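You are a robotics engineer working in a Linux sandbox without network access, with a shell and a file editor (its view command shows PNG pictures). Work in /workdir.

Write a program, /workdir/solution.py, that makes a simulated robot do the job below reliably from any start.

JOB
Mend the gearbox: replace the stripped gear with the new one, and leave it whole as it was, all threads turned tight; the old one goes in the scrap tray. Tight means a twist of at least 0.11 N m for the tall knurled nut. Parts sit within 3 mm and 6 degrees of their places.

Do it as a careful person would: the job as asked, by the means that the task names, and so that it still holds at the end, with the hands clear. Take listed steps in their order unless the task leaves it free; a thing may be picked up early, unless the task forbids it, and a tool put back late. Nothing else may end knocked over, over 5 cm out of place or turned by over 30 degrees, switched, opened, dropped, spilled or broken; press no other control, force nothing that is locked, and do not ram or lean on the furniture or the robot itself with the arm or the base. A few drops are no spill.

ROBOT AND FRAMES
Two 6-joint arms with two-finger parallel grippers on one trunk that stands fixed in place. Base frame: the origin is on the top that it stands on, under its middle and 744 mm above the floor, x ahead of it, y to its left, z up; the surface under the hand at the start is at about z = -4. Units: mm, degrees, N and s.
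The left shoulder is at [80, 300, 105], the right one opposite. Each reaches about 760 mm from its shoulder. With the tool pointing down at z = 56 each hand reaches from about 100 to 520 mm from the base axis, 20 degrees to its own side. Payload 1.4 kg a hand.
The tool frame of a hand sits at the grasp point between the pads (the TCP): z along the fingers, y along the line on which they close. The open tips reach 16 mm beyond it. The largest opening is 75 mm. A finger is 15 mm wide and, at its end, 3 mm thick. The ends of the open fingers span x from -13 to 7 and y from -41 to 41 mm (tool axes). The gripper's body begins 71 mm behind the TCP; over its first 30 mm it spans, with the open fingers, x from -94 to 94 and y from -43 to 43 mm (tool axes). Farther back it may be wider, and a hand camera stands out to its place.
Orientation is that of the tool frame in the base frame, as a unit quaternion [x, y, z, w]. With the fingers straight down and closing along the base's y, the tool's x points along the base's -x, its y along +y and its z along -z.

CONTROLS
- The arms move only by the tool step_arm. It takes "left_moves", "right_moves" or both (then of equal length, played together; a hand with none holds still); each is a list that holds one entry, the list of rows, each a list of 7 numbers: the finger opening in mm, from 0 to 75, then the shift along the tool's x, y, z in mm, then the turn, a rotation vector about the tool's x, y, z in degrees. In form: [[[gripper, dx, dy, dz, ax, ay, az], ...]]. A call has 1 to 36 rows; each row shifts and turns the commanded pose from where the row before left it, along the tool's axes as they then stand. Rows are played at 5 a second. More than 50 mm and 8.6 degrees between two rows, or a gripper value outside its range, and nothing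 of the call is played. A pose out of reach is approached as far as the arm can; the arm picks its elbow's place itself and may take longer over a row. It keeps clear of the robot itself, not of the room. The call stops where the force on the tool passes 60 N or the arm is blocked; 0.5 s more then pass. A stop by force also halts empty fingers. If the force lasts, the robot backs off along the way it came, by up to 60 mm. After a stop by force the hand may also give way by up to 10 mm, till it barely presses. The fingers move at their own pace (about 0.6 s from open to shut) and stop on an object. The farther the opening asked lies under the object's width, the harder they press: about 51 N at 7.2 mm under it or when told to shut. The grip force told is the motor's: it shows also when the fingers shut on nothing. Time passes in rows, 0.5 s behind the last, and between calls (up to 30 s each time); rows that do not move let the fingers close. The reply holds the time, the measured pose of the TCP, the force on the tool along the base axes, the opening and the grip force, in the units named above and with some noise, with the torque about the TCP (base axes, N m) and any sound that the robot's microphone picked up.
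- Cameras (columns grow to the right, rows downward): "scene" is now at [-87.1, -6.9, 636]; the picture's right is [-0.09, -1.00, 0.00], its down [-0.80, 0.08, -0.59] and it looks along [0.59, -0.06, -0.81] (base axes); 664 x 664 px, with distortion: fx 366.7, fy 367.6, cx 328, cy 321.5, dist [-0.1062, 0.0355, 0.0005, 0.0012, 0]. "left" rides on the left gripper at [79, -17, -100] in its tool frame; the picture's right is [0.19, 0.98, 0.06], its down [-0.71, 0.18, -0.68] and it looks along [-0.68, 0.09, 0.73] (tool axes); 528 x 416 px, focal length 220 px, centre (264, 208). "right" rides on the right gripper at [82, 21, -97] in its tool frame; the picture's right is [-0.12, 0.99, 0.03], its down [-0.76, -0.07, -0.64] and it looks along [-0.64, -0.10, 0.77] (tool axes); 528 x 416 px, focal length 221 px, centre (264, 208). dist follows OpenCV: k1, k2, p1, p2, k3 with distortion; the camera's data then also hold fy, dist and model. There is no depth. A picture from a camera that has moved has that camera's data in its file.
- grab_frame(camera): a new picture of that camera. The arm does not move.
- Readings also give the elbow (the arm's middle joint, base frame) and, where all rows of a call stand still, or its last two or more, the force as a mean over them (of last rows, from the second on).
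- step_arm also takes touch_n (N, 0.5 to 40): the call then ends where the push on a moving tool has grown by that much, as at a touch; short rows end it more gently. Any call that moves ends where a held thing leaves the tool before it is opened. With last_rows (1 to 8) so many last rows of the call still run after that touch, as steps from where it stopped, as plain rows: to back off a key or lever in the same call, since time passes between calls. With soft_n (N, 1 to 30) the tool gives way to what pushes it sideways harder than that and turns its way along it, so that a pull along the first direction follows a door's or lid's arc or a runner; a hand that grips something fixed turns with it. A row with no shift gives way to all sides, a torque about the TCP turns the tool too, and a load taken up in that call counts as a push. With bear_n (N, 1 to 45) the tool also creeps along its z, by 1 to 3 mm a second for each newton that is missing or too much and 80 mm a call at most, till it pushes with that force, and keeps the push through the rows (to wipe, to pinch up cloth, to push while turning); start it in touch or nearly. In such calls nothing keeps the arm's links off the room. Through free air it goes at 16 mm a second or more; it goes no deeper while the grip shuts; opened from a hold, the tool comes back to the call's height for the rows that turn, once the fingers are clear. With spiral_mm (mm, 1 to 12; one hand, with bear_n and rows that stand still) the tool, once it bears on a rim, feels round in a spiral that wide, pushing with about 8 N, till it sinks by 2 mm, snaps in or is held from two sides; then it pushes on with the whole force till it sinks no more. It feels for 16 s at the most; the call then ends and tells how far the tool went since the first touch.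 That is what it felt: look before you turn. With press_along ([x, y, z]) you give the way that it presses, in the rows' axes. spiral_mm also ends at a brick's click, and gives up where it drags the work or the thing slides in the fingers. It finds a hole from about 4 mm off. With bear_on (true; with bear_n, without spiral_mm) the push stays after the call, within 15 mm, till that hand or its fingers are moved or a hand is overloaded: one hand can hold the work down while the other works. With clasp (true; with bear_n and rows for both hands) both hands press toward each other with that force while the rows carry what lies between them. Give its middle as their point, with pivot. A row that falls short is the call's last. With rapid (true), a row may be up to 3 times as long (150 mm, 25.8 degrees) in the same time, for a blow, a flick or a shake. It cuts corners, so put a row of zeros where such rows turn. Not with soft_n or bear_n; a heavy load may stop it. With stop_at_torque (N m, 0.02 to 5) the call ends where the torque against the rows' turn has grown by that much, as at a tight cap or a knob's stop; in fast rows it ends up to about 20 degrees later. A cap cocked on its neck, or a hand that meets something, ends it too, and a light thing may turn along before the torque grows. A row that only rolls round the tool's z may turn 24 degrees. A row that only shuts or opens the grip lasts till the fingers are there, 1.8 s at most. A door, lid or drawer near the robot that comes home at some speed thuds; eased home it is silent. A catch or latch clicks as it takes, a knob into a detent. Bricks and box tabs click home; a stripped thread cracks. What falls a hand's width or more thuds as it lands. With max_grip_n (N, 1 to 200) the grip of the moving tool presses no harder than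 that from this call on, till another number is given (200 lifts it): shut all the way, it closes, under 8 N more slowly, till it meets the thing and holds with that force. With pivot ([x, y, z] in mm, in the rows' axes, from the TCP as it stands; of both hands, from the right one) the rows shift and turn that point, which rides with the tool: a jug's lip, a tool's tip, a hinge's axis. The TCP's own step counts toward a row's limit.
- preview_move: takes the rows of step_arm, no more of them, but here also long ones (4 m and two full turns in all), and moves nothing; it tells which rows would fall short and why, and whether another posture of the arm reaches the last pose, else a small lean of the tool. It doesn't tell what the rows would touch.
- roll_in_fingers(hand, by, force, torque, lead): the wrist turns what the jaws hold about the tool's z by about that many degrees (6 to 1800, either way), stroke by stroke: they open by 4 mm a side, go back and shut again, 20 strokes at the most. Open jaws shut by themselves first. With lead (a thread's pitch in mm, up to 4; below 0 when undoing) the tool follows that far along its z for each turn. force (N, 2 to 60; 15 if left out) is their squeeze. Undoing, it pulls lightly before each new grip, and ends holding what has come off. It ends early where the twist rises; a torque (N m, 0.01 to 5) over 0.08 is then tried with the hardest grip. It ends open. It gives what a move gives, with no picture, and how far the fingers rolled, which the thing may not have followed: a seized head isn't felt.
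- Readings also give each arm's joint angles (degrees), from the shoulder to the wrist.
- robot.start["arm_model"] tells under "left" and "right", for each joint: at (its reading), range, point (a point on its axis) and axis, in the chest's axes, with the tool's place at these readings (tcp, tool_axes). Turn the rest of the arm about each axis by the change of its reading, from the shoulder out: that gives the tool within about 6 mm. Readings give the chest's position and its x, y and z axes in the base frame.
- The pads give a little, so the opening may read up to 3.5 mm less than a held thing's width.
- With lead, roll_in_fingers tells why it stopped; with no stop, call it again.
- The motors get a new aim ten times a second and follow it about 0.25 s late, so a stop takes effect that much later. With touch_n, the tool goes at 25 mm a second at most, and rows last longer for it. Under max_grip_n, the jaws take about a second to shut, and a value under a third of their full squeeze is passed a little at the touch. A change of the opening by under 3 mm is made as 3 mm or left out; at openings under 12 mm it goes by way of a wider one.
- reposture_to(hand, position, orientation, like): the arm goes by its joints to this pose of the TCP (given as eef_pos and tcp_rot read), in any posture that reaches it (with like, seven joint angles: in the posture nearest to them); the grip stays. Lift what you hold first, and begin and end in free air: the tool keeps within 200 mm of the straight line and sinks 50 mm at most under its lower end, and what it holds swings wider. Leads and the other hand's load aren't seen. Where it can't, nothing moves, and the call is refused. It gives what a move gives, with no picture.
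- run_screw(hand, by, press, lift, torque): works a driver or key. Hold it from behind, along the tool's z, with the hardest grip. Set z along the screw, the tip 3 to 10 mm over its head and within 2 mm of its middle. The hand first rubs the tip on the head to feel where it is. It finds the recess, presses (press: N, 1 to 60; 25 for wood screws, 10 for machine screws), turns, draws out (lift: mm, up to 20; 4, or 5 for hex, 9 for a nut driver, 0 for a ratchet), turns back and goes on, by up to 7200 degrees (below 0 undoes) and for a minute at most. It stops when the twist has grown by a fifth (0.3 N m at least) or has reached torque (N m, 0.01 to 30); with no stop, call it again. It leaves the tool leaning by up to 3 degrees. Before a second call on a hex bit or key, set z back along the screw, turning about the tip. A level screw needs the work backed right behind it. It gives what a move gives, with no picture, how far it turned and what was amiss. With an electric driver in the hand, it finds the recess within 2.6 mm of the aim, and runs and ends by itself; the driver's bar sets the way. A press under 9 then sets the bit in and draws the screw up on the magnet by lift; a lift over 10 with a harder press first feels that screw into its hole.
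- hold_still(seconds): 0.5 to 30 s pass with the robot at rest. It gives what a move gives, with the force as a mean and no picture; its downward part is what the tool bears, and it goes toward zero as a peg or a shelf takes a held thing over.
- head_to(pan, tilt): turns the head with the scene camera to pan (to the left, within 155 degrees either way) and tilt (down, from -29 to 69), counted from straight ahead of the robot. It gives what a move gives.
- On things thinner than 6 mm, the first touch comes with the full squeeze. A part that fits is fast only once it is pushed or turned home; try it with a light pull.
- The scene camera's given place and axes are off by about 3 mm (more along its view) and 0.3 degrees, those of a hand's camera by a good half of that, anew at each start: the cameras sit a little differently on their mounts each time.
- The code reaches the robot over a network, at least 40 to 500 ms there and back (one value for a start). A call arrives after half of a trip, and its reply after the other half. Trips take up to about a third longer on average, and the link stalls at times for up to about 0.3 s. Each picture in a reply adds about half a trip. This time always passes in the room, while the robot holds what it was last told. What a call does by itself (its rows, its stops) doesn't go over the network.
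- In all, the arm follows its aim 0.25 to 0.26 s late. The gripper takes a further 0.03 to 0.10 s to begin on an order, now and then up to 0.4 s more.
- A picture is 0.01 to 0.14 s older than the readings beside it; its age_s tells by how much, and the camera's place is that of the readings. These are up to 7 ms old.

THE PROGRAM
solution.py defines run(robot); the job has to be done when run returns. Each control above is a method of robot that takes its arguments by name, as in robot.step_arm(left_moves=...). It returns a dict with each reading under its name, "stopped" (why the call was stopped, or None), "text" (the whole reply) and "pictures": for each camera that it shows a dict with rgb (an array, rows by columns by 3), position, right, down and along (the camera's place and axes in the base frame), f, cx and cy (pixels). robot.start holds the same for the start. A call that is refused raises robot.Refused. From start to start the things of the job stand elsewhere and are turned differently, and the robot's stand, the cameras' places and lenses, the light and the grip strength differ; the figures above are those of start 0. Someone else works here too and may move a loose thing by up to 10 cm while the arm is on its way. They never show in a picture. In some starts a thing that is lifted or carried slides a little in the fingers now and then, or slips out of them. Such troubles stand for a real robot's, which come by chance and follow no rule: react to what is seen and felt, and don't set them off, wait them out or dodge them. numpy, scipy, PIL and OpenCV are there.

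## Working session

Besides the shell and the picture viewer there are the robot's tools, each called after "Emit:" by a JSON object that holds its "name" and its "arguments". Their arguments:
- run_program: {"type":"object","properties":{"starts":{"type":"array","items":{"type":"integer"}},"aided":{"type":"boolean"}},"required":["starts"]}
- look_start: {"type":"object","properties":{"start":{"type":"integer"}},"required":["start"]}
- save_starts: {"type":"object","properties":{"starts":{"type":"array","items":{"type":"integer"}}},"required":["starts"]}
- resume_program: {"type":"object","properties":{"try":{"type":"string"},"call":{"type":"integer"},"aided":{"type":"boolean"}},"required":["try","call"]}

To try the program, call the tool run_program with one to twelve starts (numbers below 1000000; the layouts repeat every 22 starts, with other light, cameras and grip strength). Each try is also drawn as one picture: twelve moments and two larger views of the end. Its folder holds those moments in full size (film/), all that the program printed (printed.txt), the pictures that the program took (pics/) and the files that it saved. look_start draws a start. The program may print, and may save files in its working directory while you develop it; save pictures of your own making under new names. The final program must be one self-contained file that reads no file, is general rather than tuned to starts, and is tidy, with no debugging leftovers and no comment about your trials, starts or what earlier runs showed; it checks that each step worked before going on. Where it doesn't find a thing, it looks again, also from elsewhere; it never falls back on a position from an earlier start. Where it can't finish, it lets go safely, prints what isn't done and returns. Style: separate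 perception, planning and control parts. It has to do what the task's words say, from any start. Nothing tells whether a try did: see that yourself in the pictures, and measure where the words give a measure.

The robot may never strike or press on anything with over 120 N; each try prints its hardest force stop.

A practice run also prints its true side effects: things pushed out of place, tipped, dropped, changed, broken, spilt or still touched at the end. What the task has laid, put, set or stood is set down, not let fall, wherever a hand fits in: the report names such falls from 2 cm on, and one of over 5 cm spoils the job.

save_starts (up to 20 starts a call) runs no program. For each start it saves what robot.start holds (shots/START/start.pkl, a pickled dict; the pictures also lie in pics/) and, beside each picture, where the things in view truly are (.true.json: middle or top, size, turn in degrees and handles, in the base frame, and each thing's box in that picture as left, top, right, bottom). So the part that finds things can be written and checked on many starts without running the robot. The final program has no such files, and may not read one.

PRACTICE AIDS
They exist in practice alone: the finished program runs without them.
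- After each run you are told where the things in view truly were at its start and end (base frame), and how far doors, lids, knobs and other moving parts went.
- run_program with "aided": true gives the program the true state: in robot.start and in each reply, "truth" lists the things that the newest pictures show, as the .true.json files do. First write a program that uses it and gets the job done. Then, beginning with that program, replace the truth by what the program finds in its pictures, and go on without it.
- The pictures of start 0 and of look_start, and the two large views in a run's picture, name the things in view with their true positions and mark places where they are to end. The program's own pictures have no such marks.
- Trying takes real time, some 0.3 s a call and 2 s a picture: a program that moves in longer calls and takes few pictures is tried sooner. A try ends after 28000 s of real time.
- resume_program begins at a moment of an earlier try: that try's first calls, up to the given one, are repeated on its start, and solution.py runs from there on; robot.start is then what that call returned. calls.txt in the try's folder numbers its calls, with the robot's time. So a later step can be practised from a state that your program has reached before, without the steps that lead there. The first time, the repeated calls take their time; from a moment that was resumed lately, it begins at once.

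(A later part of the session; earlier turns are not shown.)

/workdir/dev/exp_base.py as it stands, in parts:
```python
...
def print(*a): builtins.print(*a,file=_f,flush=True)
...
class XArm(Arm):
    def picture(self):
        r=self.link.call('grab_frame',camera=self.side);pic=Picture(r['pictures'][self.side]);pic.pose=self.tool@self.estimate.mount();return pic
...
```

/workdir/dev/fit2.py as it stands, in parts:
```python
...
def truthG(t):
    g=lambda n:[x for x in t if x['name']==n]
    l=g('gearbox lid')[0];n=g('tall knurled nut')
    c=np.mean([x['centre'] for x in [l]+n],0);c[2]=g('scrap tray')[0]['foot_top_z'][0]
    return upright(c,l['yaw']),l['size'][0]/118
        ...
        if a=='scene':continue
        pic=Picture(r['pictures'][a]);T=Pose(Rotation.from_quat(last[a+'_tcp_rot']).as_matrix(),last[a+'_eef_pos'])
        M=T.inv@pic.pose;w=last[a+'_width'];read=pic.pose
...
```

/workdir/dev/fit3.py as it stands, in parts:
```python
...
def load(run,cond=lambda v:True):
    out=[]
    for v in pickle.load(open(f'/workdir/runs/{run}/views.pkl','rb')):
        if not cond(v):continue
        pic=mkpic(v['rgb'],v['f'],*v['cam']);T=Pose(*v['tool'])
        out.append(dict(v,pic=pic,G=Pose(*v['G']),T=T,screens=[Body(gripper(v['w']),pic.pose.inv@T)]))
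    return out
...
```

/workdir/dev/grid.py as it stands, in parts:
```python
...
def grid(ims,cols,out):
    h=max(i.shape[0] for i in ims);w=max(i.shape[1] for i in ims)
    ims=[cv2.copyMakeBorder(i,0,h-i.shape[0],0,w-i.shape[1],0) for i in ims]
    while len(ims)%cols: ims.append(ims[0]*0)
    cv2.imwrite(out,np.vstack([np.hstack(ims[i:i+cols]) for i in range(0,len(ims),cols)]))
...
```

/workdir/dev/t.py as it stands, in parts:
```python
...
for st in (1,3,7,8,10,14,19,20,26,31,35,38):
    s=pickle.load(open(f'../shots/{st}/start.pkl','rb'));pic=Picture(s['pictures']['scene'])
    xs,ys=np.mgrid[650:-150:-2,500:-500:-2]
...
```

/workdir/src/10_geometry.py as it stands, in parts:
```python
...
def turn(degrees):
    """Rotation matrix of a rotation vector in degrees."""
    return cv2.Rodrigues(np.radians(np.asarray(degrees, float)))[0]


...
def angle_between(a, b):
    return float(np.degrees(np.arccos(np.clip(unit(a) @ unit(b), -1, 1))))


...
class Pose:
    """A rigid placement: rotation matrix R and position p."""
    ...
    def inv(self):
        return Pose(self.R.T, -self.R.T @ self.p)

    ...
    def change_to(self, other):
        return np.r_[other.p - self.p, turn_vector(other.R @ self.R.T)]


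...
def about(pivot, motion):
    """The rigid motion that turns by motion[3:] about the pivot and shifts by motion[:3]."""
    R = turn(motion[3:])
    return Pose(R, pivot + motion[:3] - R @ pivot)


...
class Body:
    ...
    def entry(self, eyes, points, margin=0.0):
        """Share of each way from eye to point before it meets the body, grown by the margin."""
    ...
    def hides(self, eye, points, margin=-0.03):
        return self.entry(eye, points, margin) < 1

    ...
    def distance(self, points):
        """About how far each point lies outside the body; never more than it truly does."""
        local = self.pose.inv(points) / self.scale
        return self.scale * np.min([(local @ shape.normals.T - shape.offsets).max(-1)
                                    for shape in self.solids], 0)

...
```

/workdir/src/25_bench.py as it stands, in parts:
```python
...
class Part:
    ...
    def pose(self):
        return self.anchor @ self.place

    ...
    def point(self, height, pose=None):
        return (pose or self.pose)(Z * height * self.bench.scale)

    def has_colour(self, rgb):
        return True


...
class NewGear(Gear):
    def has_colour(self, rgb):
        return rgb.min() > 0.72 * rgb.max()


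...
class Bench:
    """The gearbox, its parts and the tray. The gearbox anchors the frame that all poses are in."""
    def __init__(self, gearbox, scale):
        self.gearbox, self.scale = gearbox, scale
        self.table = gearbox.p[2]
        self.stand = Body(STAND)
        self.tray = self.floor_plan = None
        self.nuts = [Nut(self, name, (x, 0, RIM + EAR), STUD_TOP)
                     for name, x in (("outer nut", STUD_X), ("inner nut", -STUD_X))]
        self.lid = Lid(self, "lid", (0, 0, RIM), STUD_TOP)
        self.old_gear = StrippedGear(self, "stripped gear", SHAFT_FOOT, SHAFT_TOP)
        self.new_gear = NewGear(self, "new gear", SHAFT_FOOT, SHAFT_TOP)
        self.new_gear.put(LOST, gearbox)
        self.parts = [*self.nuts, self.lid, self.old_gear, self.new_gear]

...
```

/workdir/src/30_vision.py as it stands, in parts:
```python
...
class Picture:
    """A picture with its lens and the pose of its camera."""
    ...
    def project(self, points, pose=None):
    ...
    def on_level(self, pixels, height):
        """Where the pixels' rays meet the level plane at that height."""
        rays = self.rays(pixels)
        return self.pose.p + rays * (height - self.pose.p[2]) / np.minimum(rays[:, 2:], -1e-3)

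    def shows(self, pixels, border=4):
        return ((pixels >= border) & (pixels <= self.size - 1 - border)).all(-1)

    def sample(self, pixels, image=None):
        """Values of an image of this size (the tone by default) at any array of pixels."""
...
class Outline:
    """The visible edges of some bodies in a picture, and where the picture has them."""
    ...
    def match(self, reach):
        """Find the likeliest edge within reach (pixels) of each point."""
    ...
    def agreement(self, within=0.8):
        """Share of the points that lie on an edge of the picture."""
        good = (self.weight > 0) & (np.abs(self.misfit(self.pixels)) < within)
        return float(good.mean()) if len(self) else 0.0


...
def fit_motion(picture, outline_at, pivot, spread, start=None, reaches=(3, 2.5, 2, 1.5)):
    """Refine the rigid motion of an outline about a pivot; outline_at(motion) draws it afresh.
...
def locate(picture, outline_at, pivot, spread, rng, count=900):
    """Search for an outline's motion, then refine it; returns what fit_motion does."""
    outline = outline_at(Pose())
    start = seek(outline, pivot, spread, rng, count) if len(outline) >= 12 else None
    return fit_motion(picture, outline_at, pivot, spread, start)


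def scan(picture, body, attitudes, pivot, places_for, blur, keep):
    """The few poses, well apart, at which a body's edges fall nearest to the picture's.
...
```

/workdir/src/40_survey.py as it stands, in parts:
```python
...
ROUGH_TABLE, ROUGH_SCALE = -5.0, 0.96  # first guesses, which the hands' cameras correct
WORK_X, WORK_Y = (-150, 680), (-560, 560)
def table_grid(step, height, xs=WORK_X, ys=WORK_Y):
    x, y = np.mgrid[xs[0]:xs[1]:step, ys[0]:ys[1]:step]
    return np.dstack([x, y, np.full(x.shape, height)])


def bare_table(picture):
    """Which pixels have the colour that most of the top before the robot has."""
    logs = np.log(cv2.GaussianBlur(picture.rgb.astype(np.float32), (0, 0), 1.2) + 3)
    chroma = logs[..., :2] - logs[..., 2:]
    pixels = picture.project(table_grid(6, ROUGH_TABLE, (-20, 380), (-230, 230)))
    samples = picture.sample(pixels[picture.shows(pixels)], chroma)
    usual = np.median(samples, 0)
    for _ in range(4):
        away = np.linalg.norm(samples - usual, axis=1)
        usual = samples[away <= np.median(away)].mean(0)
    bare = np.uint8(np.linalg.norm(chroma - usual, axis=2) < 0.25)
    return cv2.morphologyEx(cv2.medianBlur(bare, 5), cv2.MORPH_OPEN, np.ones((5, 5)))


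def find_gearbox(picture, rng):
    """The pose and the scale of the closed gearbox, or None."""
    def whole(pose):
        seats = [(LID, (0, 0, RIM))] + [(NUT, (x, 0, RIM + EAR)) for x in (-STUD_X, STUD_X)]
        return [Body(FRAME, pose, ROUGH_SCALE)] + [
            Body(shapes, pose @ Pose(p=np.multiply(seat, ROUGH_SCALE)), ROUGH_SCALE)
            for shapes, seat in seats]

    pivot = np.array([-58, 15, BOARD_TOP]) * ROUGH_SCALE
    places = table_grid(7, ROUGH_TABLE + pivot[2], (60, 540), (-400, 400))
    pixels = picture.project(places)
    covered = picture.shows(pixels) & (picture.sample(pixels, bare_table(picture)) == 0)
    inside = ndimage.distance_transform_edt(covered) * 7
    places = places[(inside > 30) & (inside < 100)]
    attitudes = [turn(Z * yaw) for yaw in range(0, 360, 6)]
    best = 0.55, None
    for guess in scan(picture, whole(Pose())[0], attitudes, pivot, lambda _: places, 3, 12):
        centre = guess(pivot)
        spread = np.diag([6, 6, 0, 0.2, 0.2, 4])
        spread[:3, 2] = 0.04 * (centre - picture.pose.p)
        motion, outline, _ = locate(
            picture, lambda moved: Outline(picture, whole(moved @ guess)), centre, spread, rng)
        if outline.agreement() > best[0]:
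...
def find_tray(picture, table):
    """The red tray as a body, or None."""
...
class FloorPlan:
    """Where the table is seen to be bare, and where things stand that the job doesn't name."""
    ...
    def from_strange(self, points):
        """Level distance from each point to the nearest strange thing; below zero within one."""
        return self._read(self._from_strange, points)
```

View /workdir/dev/a.png

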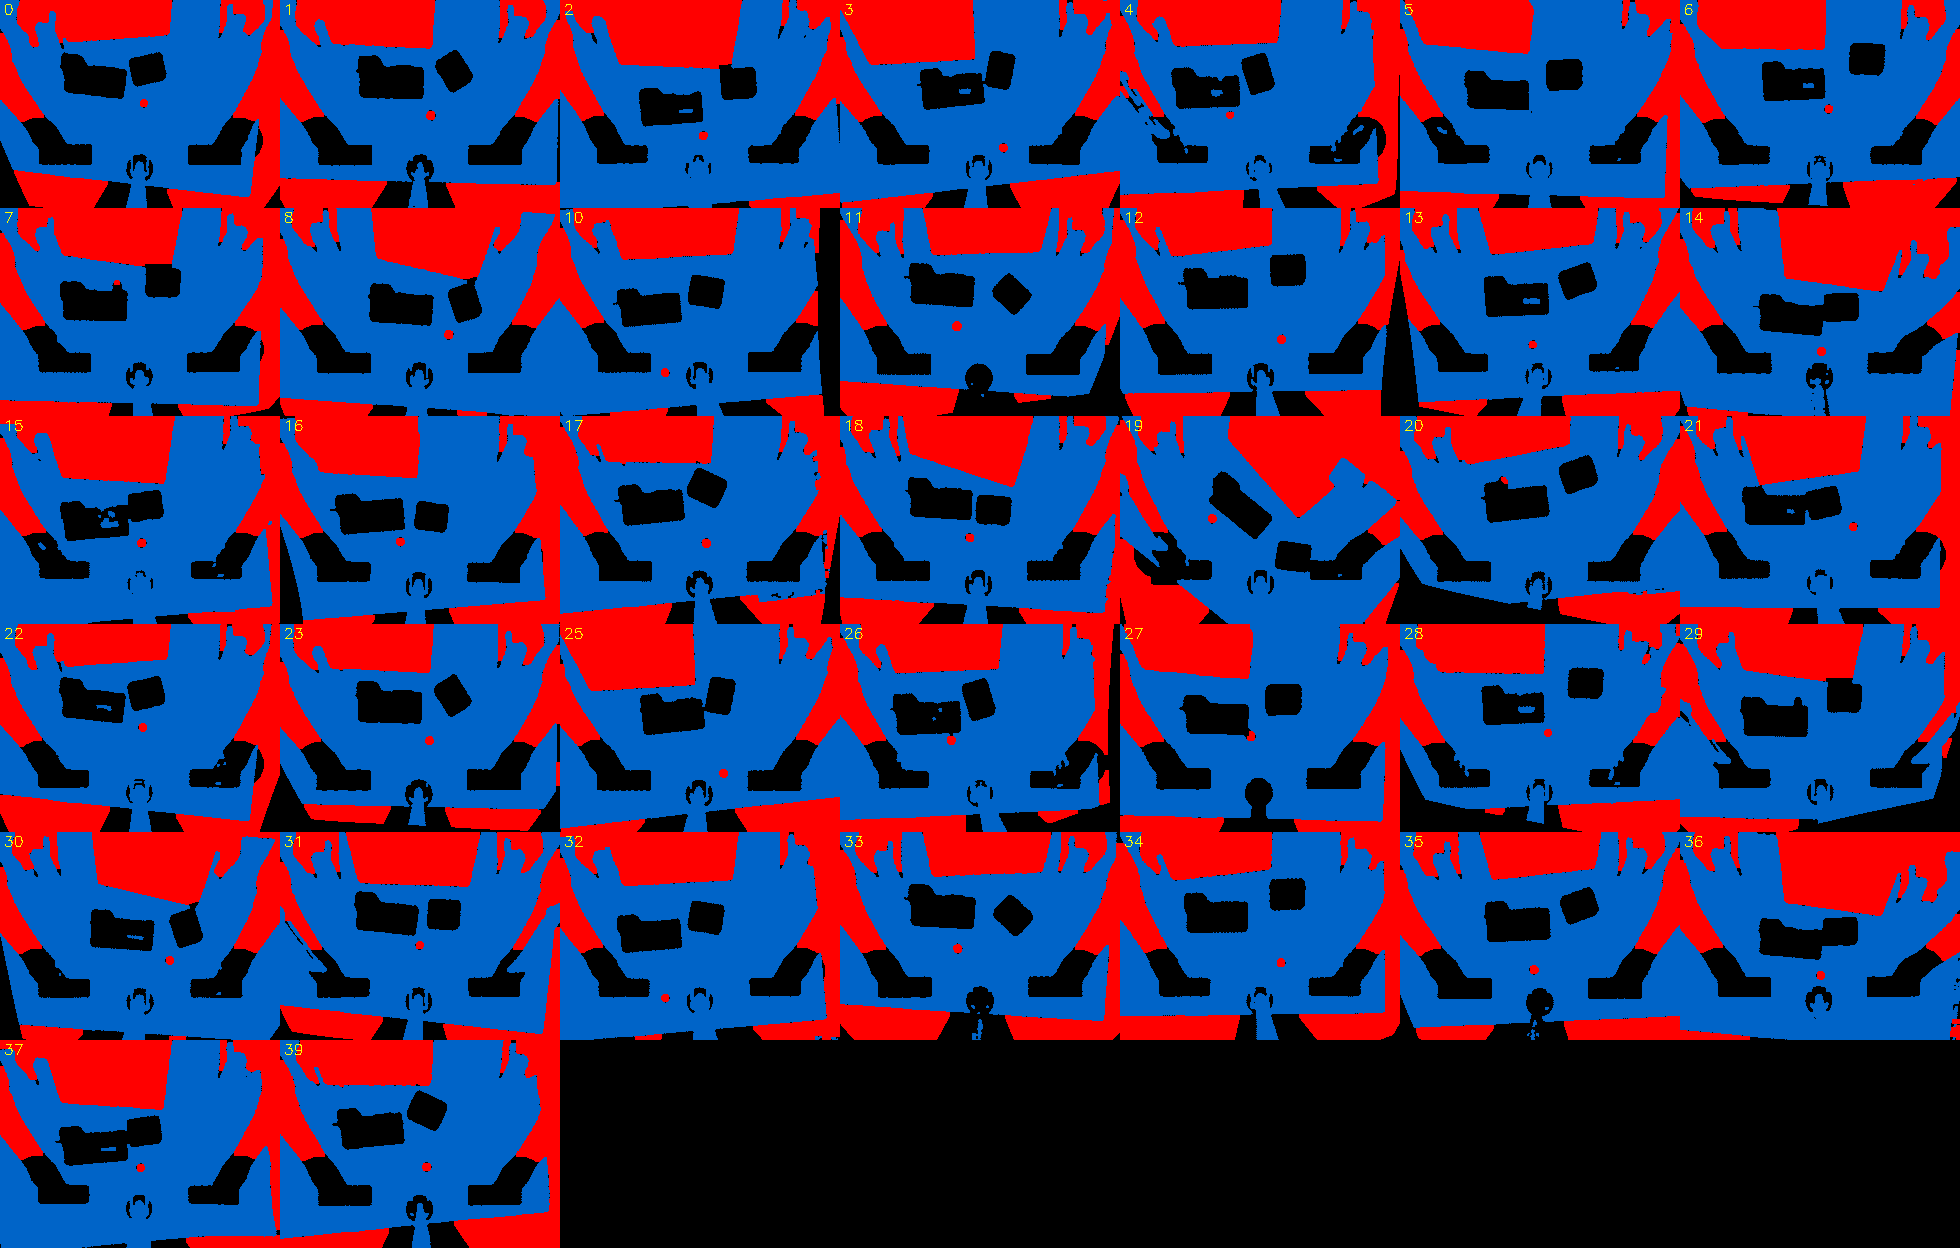

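```bash
cd /workdir && python3 - <<'E'
p='src/40_survey.py';s=open(p).read()
a=s.index("def bare_table");b=s.index("def find_gearbox")
s=s[:a]+'''def bare_table(picture):
    """The wide smooth patches of the colour that most of the top before the robot has."""
    logs = np.log(cv2.GaussianBlur(picture.rgb.astype(np.float32), (0, 0), 1.2) + 3)
    chroma = logs[..., :2] - logs[..., 2:]
    pixels = picture.project(table_grid(6, ROUGH_TABLE, (-20, 380), (-230, 230)))
    samples = picture.sample(pixels[picture.shows(pixels)], chroma)
    usual = np.median(samples, 0)
    for _ in range(4):
        away = np.linalg.norm(samples - usual, axis=1)
        usual = samples[away <= np.median(away)].mean(0)
    smooth = np.hypot(*np.gradient(logs, axis=(0, 1))).max(2) < 0.035
    patches = ndimage.label(ndimage.binary_opening(
        smooth & (np.linalg.norm(chroma - usual, axis=2) < 0.25), np.ones((5, 5))))[0]
    wide = (patches > 0) & (np.bincount(patches.ravel())[patches] > 2500)
    return np.uint8(ndimage.binary_dilation(wide, iterations=2))


'''+s[b:]
s=s.replace('''    inside = ndimage.distance_transform_edt(covered) * 7
    places = places[(inside > 30) & (inside < 100)]
''','''    places = places[ndimage.uniform_filter(np.float32(covered), 11) > 0.45]
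''')
open(p,'w').write(s)
E
cat > src/45_parts.py <<'E'
# =====================================================================================
# Perception: the parts
# =====================================================================================


class Sighting:
    """A part's pose as one picture shows it, from a guess with some doubt about its bulk."""

    def __init__(self, picture, part, guess, doubt, screens, rng, search=True):
        def outline_at(moved):
            return Outline(picture, [part.body(moved @ guess)], screens, 0.6)

        pivot = part.point(part.middle, guess)
        spread = np.linalg.cholesky(doubt + 1e-6 * np.eye(6))
        if search:
            motion, outline, self.doubt = locate(picture, outline_at, pivot, spread, rng, 450)
        else:
            motion, outline, self.doubt = fit_motion(picture, outline_at, pivot, spread)
        self.pose = about(pivot, motion) @ guess
        self.outline = outline
        self.shown = len(outline) >= 30
        self.agreement = outline.agreement(part.tolerance) * min(1, len(outline) / 40)
        before = picture.project(about(pivot, motion).inv(outline.points))
        self.pixels_off = np.sqrt(np.sum((before - outline.pixels) ** 2) / max(len(outline), 1))
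        self.good = self.shown and self.agreement > 0.55


def colour_of(picture, part, pose, screens):
    """The part's usual colour where it shows, or None."""
    centre = part.point(part.middle, pose)
    points = centre + 0.65 * (part.body(pose).hull - centre)
    for body in screens:
        points = points[~body.hides(picture.pose.p, points, 0.6)]
    if len(points) < 8:
        return None
    return np.median(picture.sample(picture.project(points), picture.rgb), 0).astype(float)


def resting_attitudes(part):
    return [turn(Z * yaw) @ turn(Y * tilt) for tilt in part.rests
            for yaw in (range(0, 180, 10) if not part.round or tilt == 90
                        else range(0, 360, 24) if tilt % 180 else [0])]


def spot_part(picture, part, bench, hands, rng):
    """Sightings of a part anywhere in a picture, the likeliest first."""
    eye, things = picture.pose.p, bench.things(part)
    step = int(np.clip(4 * picture.focal[0] / (eye[2] - bench.table), 2, 4))
    pixels = np.mgrid[6:picture.size[0] - 6:step, 6:picture.size[1] - 6:step].reshape(2, -1).T
    ground = picture.on_level(pixels, bench.table)
    share = np.min([body.entry(eye, ground) for body in things + [bench.stand]], 0)
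    ground = eye + (ground - eye) * share[:, None]
    keep = (bench.floor_plan.from_strange(ground) > -12) & (ground[:, 2] < bench.table + 110)
    keep &= ((ground[:, :2] > [WORK_X[0], WORK_Y[0]]) & (ground[:, :2] < [WORK_X[1], WORK_Y[1]])).all(1)
    for hand in hands:
        keep[keep] = ~hand.hides(eye, ground[keep], 2)
    ground = ground[keep]
    pivot, body = Z * part.middle * bench.scale, part.body(Pose())

    def places_for(attitude):
        rise = -((body.hull - pivot) @ attitude[2]).min()
        return ground + (eye - ground) * rise / (eye[2] - ground[:, 2:])

    sightings = []
    for guess in scan(picture, body, resting_attitudes(part), pivot, places_for, 0.6 * step, 24):
        flat = min(thing.distance(guess(pivot)) for thing in things + [bench.stand]) > part.radius + 4
        doubt = np.diag([3, 3, 1.5, 2, 2, 8] if flat else [4, 4, 6, 10, 10, 8]) ** 2
        seen = Sighting(picture, part, guess, doubt, things + hands, rng)
        colour = colour_of(picture, part, seen.pose, things + hands)
        if seen.good and colour is not None and part.has_colour(colour) and min(
                thing.distance(seen.pose(pivot)) for thing in things[1:] + [bench.stand]) > 0:
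            sightings.append(seen)
    return sorted(sightings, key=lambda seen: -seen.agreement)
E
cd dev && cat > t_survey.py <<'E'
from fit2 import *
import time
ims=[]
for st in map(int,sys.argv[1:]):
    s=pickle.load(open(f'../shots/{st}/start.pkl','rb'));pic=Picture(s['pictures']['scene'])
    t=json.load(open(f'../shots/{st}/pics/000_scene.true.json'))['things'];G,sc=truthG(t);t={x['name']:x for x in t}
    t0=time.time();r=find_gearbox(pic,rng);dt=time.time()-t0
    if r is None: print(st,'NONE');continue
    b=Bench(*r);b.tray=find_tray(pic,b.table);o=Outline(pic,b.things()[:4]).match(1.5)
    b.floor_plan=fp=FloorPlan(pic,b.table,b.things()+[b.stand]);t0=time.time()
    S=spot_part(pic,b.new_gear,b,[],rng)
    print(st,G.change_to(r[0])[[0,1,5]],'%.1fs %.1fs'%(dt,time.time()-t0),b.tray is not None,[(int(np.linalg.norm(x.pose.p[:2]-t['new gear']['centre'][:2])),int(angle_between(x.pose.R@Z,Z)),round(x.agreement,2)) for x in S[:5]])
    im=np.dstack([fp.bare*200,fp.bare*100,fp.strange*255]).astype(np.uint8)[::-1,::-1].copy();cv2.putText(im,str(st),(3,14),0,.5,(0,255,255));ims.append(im)
grid(ims[::2][:14],7,'a.png')
E
python3 t_survey.py $(seq 0 39)
```

```text
0 [ 2.04 -3.44 -0.51] 3.7s 3.6s True [(127, 123, 0.74), (147, 124, 0.73), (110, 123, 0.7), (605, 126, 0.68), (211, 132, 0.61)]
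1 [ 1.5  -2.8  -0.08] 3.3s 3.0s True [(105, 125, 0.78), (120, 125, 0.77), (207, 170, 0.68), (224, 128, 0.66), (478, 120, 0.65)]
2 [-0.88  4.31 -0.54] 3.4s 2.9s True [(227, 124, 0.83), (84, 117, 0.76), (107, 118, 0.67), (193, 131, 0.67), (142, 124, 0.6)]
3 [-1.46  0.73 -0.45] 3.4s 3.8s True [(226, 124, 0.76), (298, 123, 0.74), (292, 132, 0.7), (269, 132, 0.66), (554, 119, 0.66)]
4 [ 2.04  3.43 -0.41] 3.3s 3.2s True [(49, 122, 0.84), (39, 123, 0.82), (123, 116, 0.69), (66, 7, 0.67), (101, 120, 0.65)]
5 [ 5.83  1.26 -0.21] 3.3s 2.6s True [(2, 127, 0.93), (2, 124, 0.92), (1, 178, 0.9), (147, 123, 0.77), (59, 122, 0.74)]
6 [ 1.01 -2.42 -0.31] 3.4s 3.7s True [(103, 122, 0.74), (633, 126, 0.74), (186, 128, 0.73), (134, 122, 0.73), (141, 124, 0.71)]
7 [-0.4   0.54 -0.08] 4.3s 3.1s True [(1, 0, 0.91), (12, 134, 0.9), (11, 178, 0.88), (12, 136, 0.87), (191, 121, 0.78)]
8 [-1.09  0.43  0.05] 3.6s 3.4s True [(230, 129, 0.82), (225, 115, 0.74), (217, 116, 0.73), (216, 133, 0.69), (233, 116, 0.69)]
9 [-6.31  0.54  0.03] 3.3s 3.1s True [(165, 120, 0.75), (626, 125, 0.71), (176, 170, 0.68), (104, 121, 0.67), (137, 126, 0.67)]
10 [4.64 2.07 0.1 ] 3.1s 4.7s True [(210, 120, 0.8), (3, 124, 0.8), (204, 121, 0.78), (694, 125, 0.76), (302, 124, 0.74)]
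11 [-4.84  2.09  0.21] 3.0s 3.5s True [(141, 126, 0.84), (82, 122, 0.79), (82, 122, 0.79), (82, 123, 0.73), (117, 124, 0.66)]
12 [-2.84 -1.28  0.28] 3.3s 4.3s True [(244, 126, 0.77), (303, 128, 0.67), (503, 121, 0.65), (331, 126, 0.59), (341, 175, 0.58)]
13 [-3.2   3.35 -0.26] 3.2s 3.9s True [(121, 122, 0.74), (121, 122, 0.72), (175, 130, 0.69), (180, 125, 0.67), (191, 130, 0.67)]
14 [1.46 0.4  0.64] 3.5s 3.8s True [(236, 122, 0.74), (154, 122, 0.66), (705, 122, 0.65), (720, 126, 0.65), (279, 126, 0.63)]
15 [ 3.8  -3.14  0.3 ] 3.4s 3.5s True [(131, 118, 0.76), (286, 169, 0.69), (167, 119, 0.68), (223, 126, 0.63), (226, 122, 0.62)]
16 [-5.15  0.67 -0.11] 3.3s 3.9s True [(66, 119, 0.76), (581, 123, 0.73), (55, 120, 0.71), (137, 133, 0.66), (139, 129, 0.62)]
17 [-6.   -1.83 -0.04] 3.3s 3.5s True [(276, 127, 0.67), (260, 113, 0.58), (154, 127, 0.58)]
18 [ 5.16  4.6  -0.26] 3.6s 3.2s True [(173, 129, 0.81), (99, 126, 0.74), (150, 117, 0.74), (180, 125, 0.63), (96, 120, 0.59)]
19 [ 1.62 -5.54 -0.01] 3.7s 3.9s True [(99, 121, 0.75), (115, 119, 0.71), (185, 109, 0.71), (211, 116, 0.67), (187, 116, 0.65)]
20 [-1.84  1.    0.39] 3.4s 3.5s True [(190, 121, 0.8), (175, 122, 0.75), (14, 123, 0.74), (14, 123, 0.73), (129, 124, 0.71)]
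21 [ 2.47 -0.73  0.82] 3.3s 3.1s True [(268, 123, 0.8), (246, 126, 0.76), (320, 124, 0.72), (213, 118, 0.71), (320, 124, 0.64)]
22 [ 0.55  1.81 -0.22] 3.6s 3.9s True [(137, 123, 0.78), (213, 130, 0.74), (160, 126, 0.67), (114, 124, 0.67), (218, 124, 0.66)]
23 [-1.16  3.21 -0.03] 3.6s 3.8s True [(109, 124, 0.78), (605, 123, 0.71), (102, 124, 0.7), (199, 117, 0.7), (201, 125, 0.64)]
24 [-0.67  1.25 -0.37] 3.8s 4.0s True [(163, 120, 0.69), (104, 117, 0.67), (192, 127, 0.65), (124, 122, 0.63), (189, 136, 0.62)]
25 [-7.29 -0.1  -0.25] 3.3s 3.3s True [(210, 122, 0.8), (230, 125, 0.77), (297, 126, 0.74), (573, 121, 0.7), (169, 109, 0.7)]
26 [-4.65  0.01 -0.27] 3.4s 3.5s True [(51, 122, 0.84), (42, 122, 0.78), (33, 122, 0.74), (141, 128, 0.66), (604, 126, 0.65)]
27 [ 4.84  3.51 -0.12] 3.4s 2.8s True [(3, 128, 0.92), (3, 179, 0.92), (3, 127, 0.91), (75, 118, 0.8), (141, 121, 0.75)]
28 [ 0.98 -0.38 -0.12] 3.7s 3.3s True [(74, 123, 0.79), (183, 127, 0.78), (142, 125, 0.77), (196, 125, 0.76), (104, 123, 0.75)]
29 [ 1.19 -1.51 -0.12] 3.3s 4.0s True [(152, 129, 0.93), (9, 123, 0.92), (9, 123, 0.9), (2, 1, 0.87), (134, 118, 0.8)]
30 [-7.14 -3.2   0.11] 3.5s 4.5s True [(120, 117, 0.79), (201, 122, 0.76), (207, 113, 0.7), (376, 118, 0.64), (207, 130, 0.64)]
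31 [-0.19  3.37 -0.2 ] 2.9s 3.3s True [(79, 121, 0.77), (497, 121, 0.7), (520, 124, 0.67), (480, 119, 0.65), (171, 119, 0.65)]
32 [-1.87  1.09  0.13] 3.2s 3.3s True [(241, 126, 0.81), (202, 121, 0.75), (220, 123, 0.72), (225, 120, 0.7), (291, 123, 0.69)]
33 [ 3.89 -0.95  0.64] 3.2s 3.1s True [(93, 124, 0.71), (93, 124, 0.7), (94, 124, 0.66), (411, 120, 0.64), (168, 124, 0.64)]
34 [-2.01 -0.75  0.  ] 3.1s 2.8s True [(283, 126, 0.82), (199, 125, 0.76), (237, 125, 0.76), (217, 124, 0.76), (193, 121, 0.76)]
35 [-6.99 -1.53 -0.3 ] 2.9s 3.3s True [(118, 121, 0.81), (649, 123, 0.76), (269, 120, 0.76), (117, 122, 0.74), (267, 116, 0.72)]
36 [0.73 2.22 0.62] 3.6s 2.9s True [(171, 120, 0.79), (315, 125, 0.76), (722, 125, 0.69), (182, 175, 0.64), (177, 119, 0.63)]
37 [0.07 0.49 0.25] 3.4s 3.6s True [(191, 119, 0.68), (664, 126, 0.66), (232, 128, 0.65), (101, 118, 0.59)]
38 [-3.67 -1.92  0.07] 3.0s 4.0s True [(143, 125, 0.87), (139, 122, 0.79), (66, 120, 0.78), (54, 121, 0.72), (582, 119, 0.69)]
39 [-4.17 -0.66  0.22] 3.2s 2.9s True [(266, 101, 0.77), (193, 119, 0.75), (256, 125, 0.67), (260, 166, 0.67), (254, 121, 0.66)]
```

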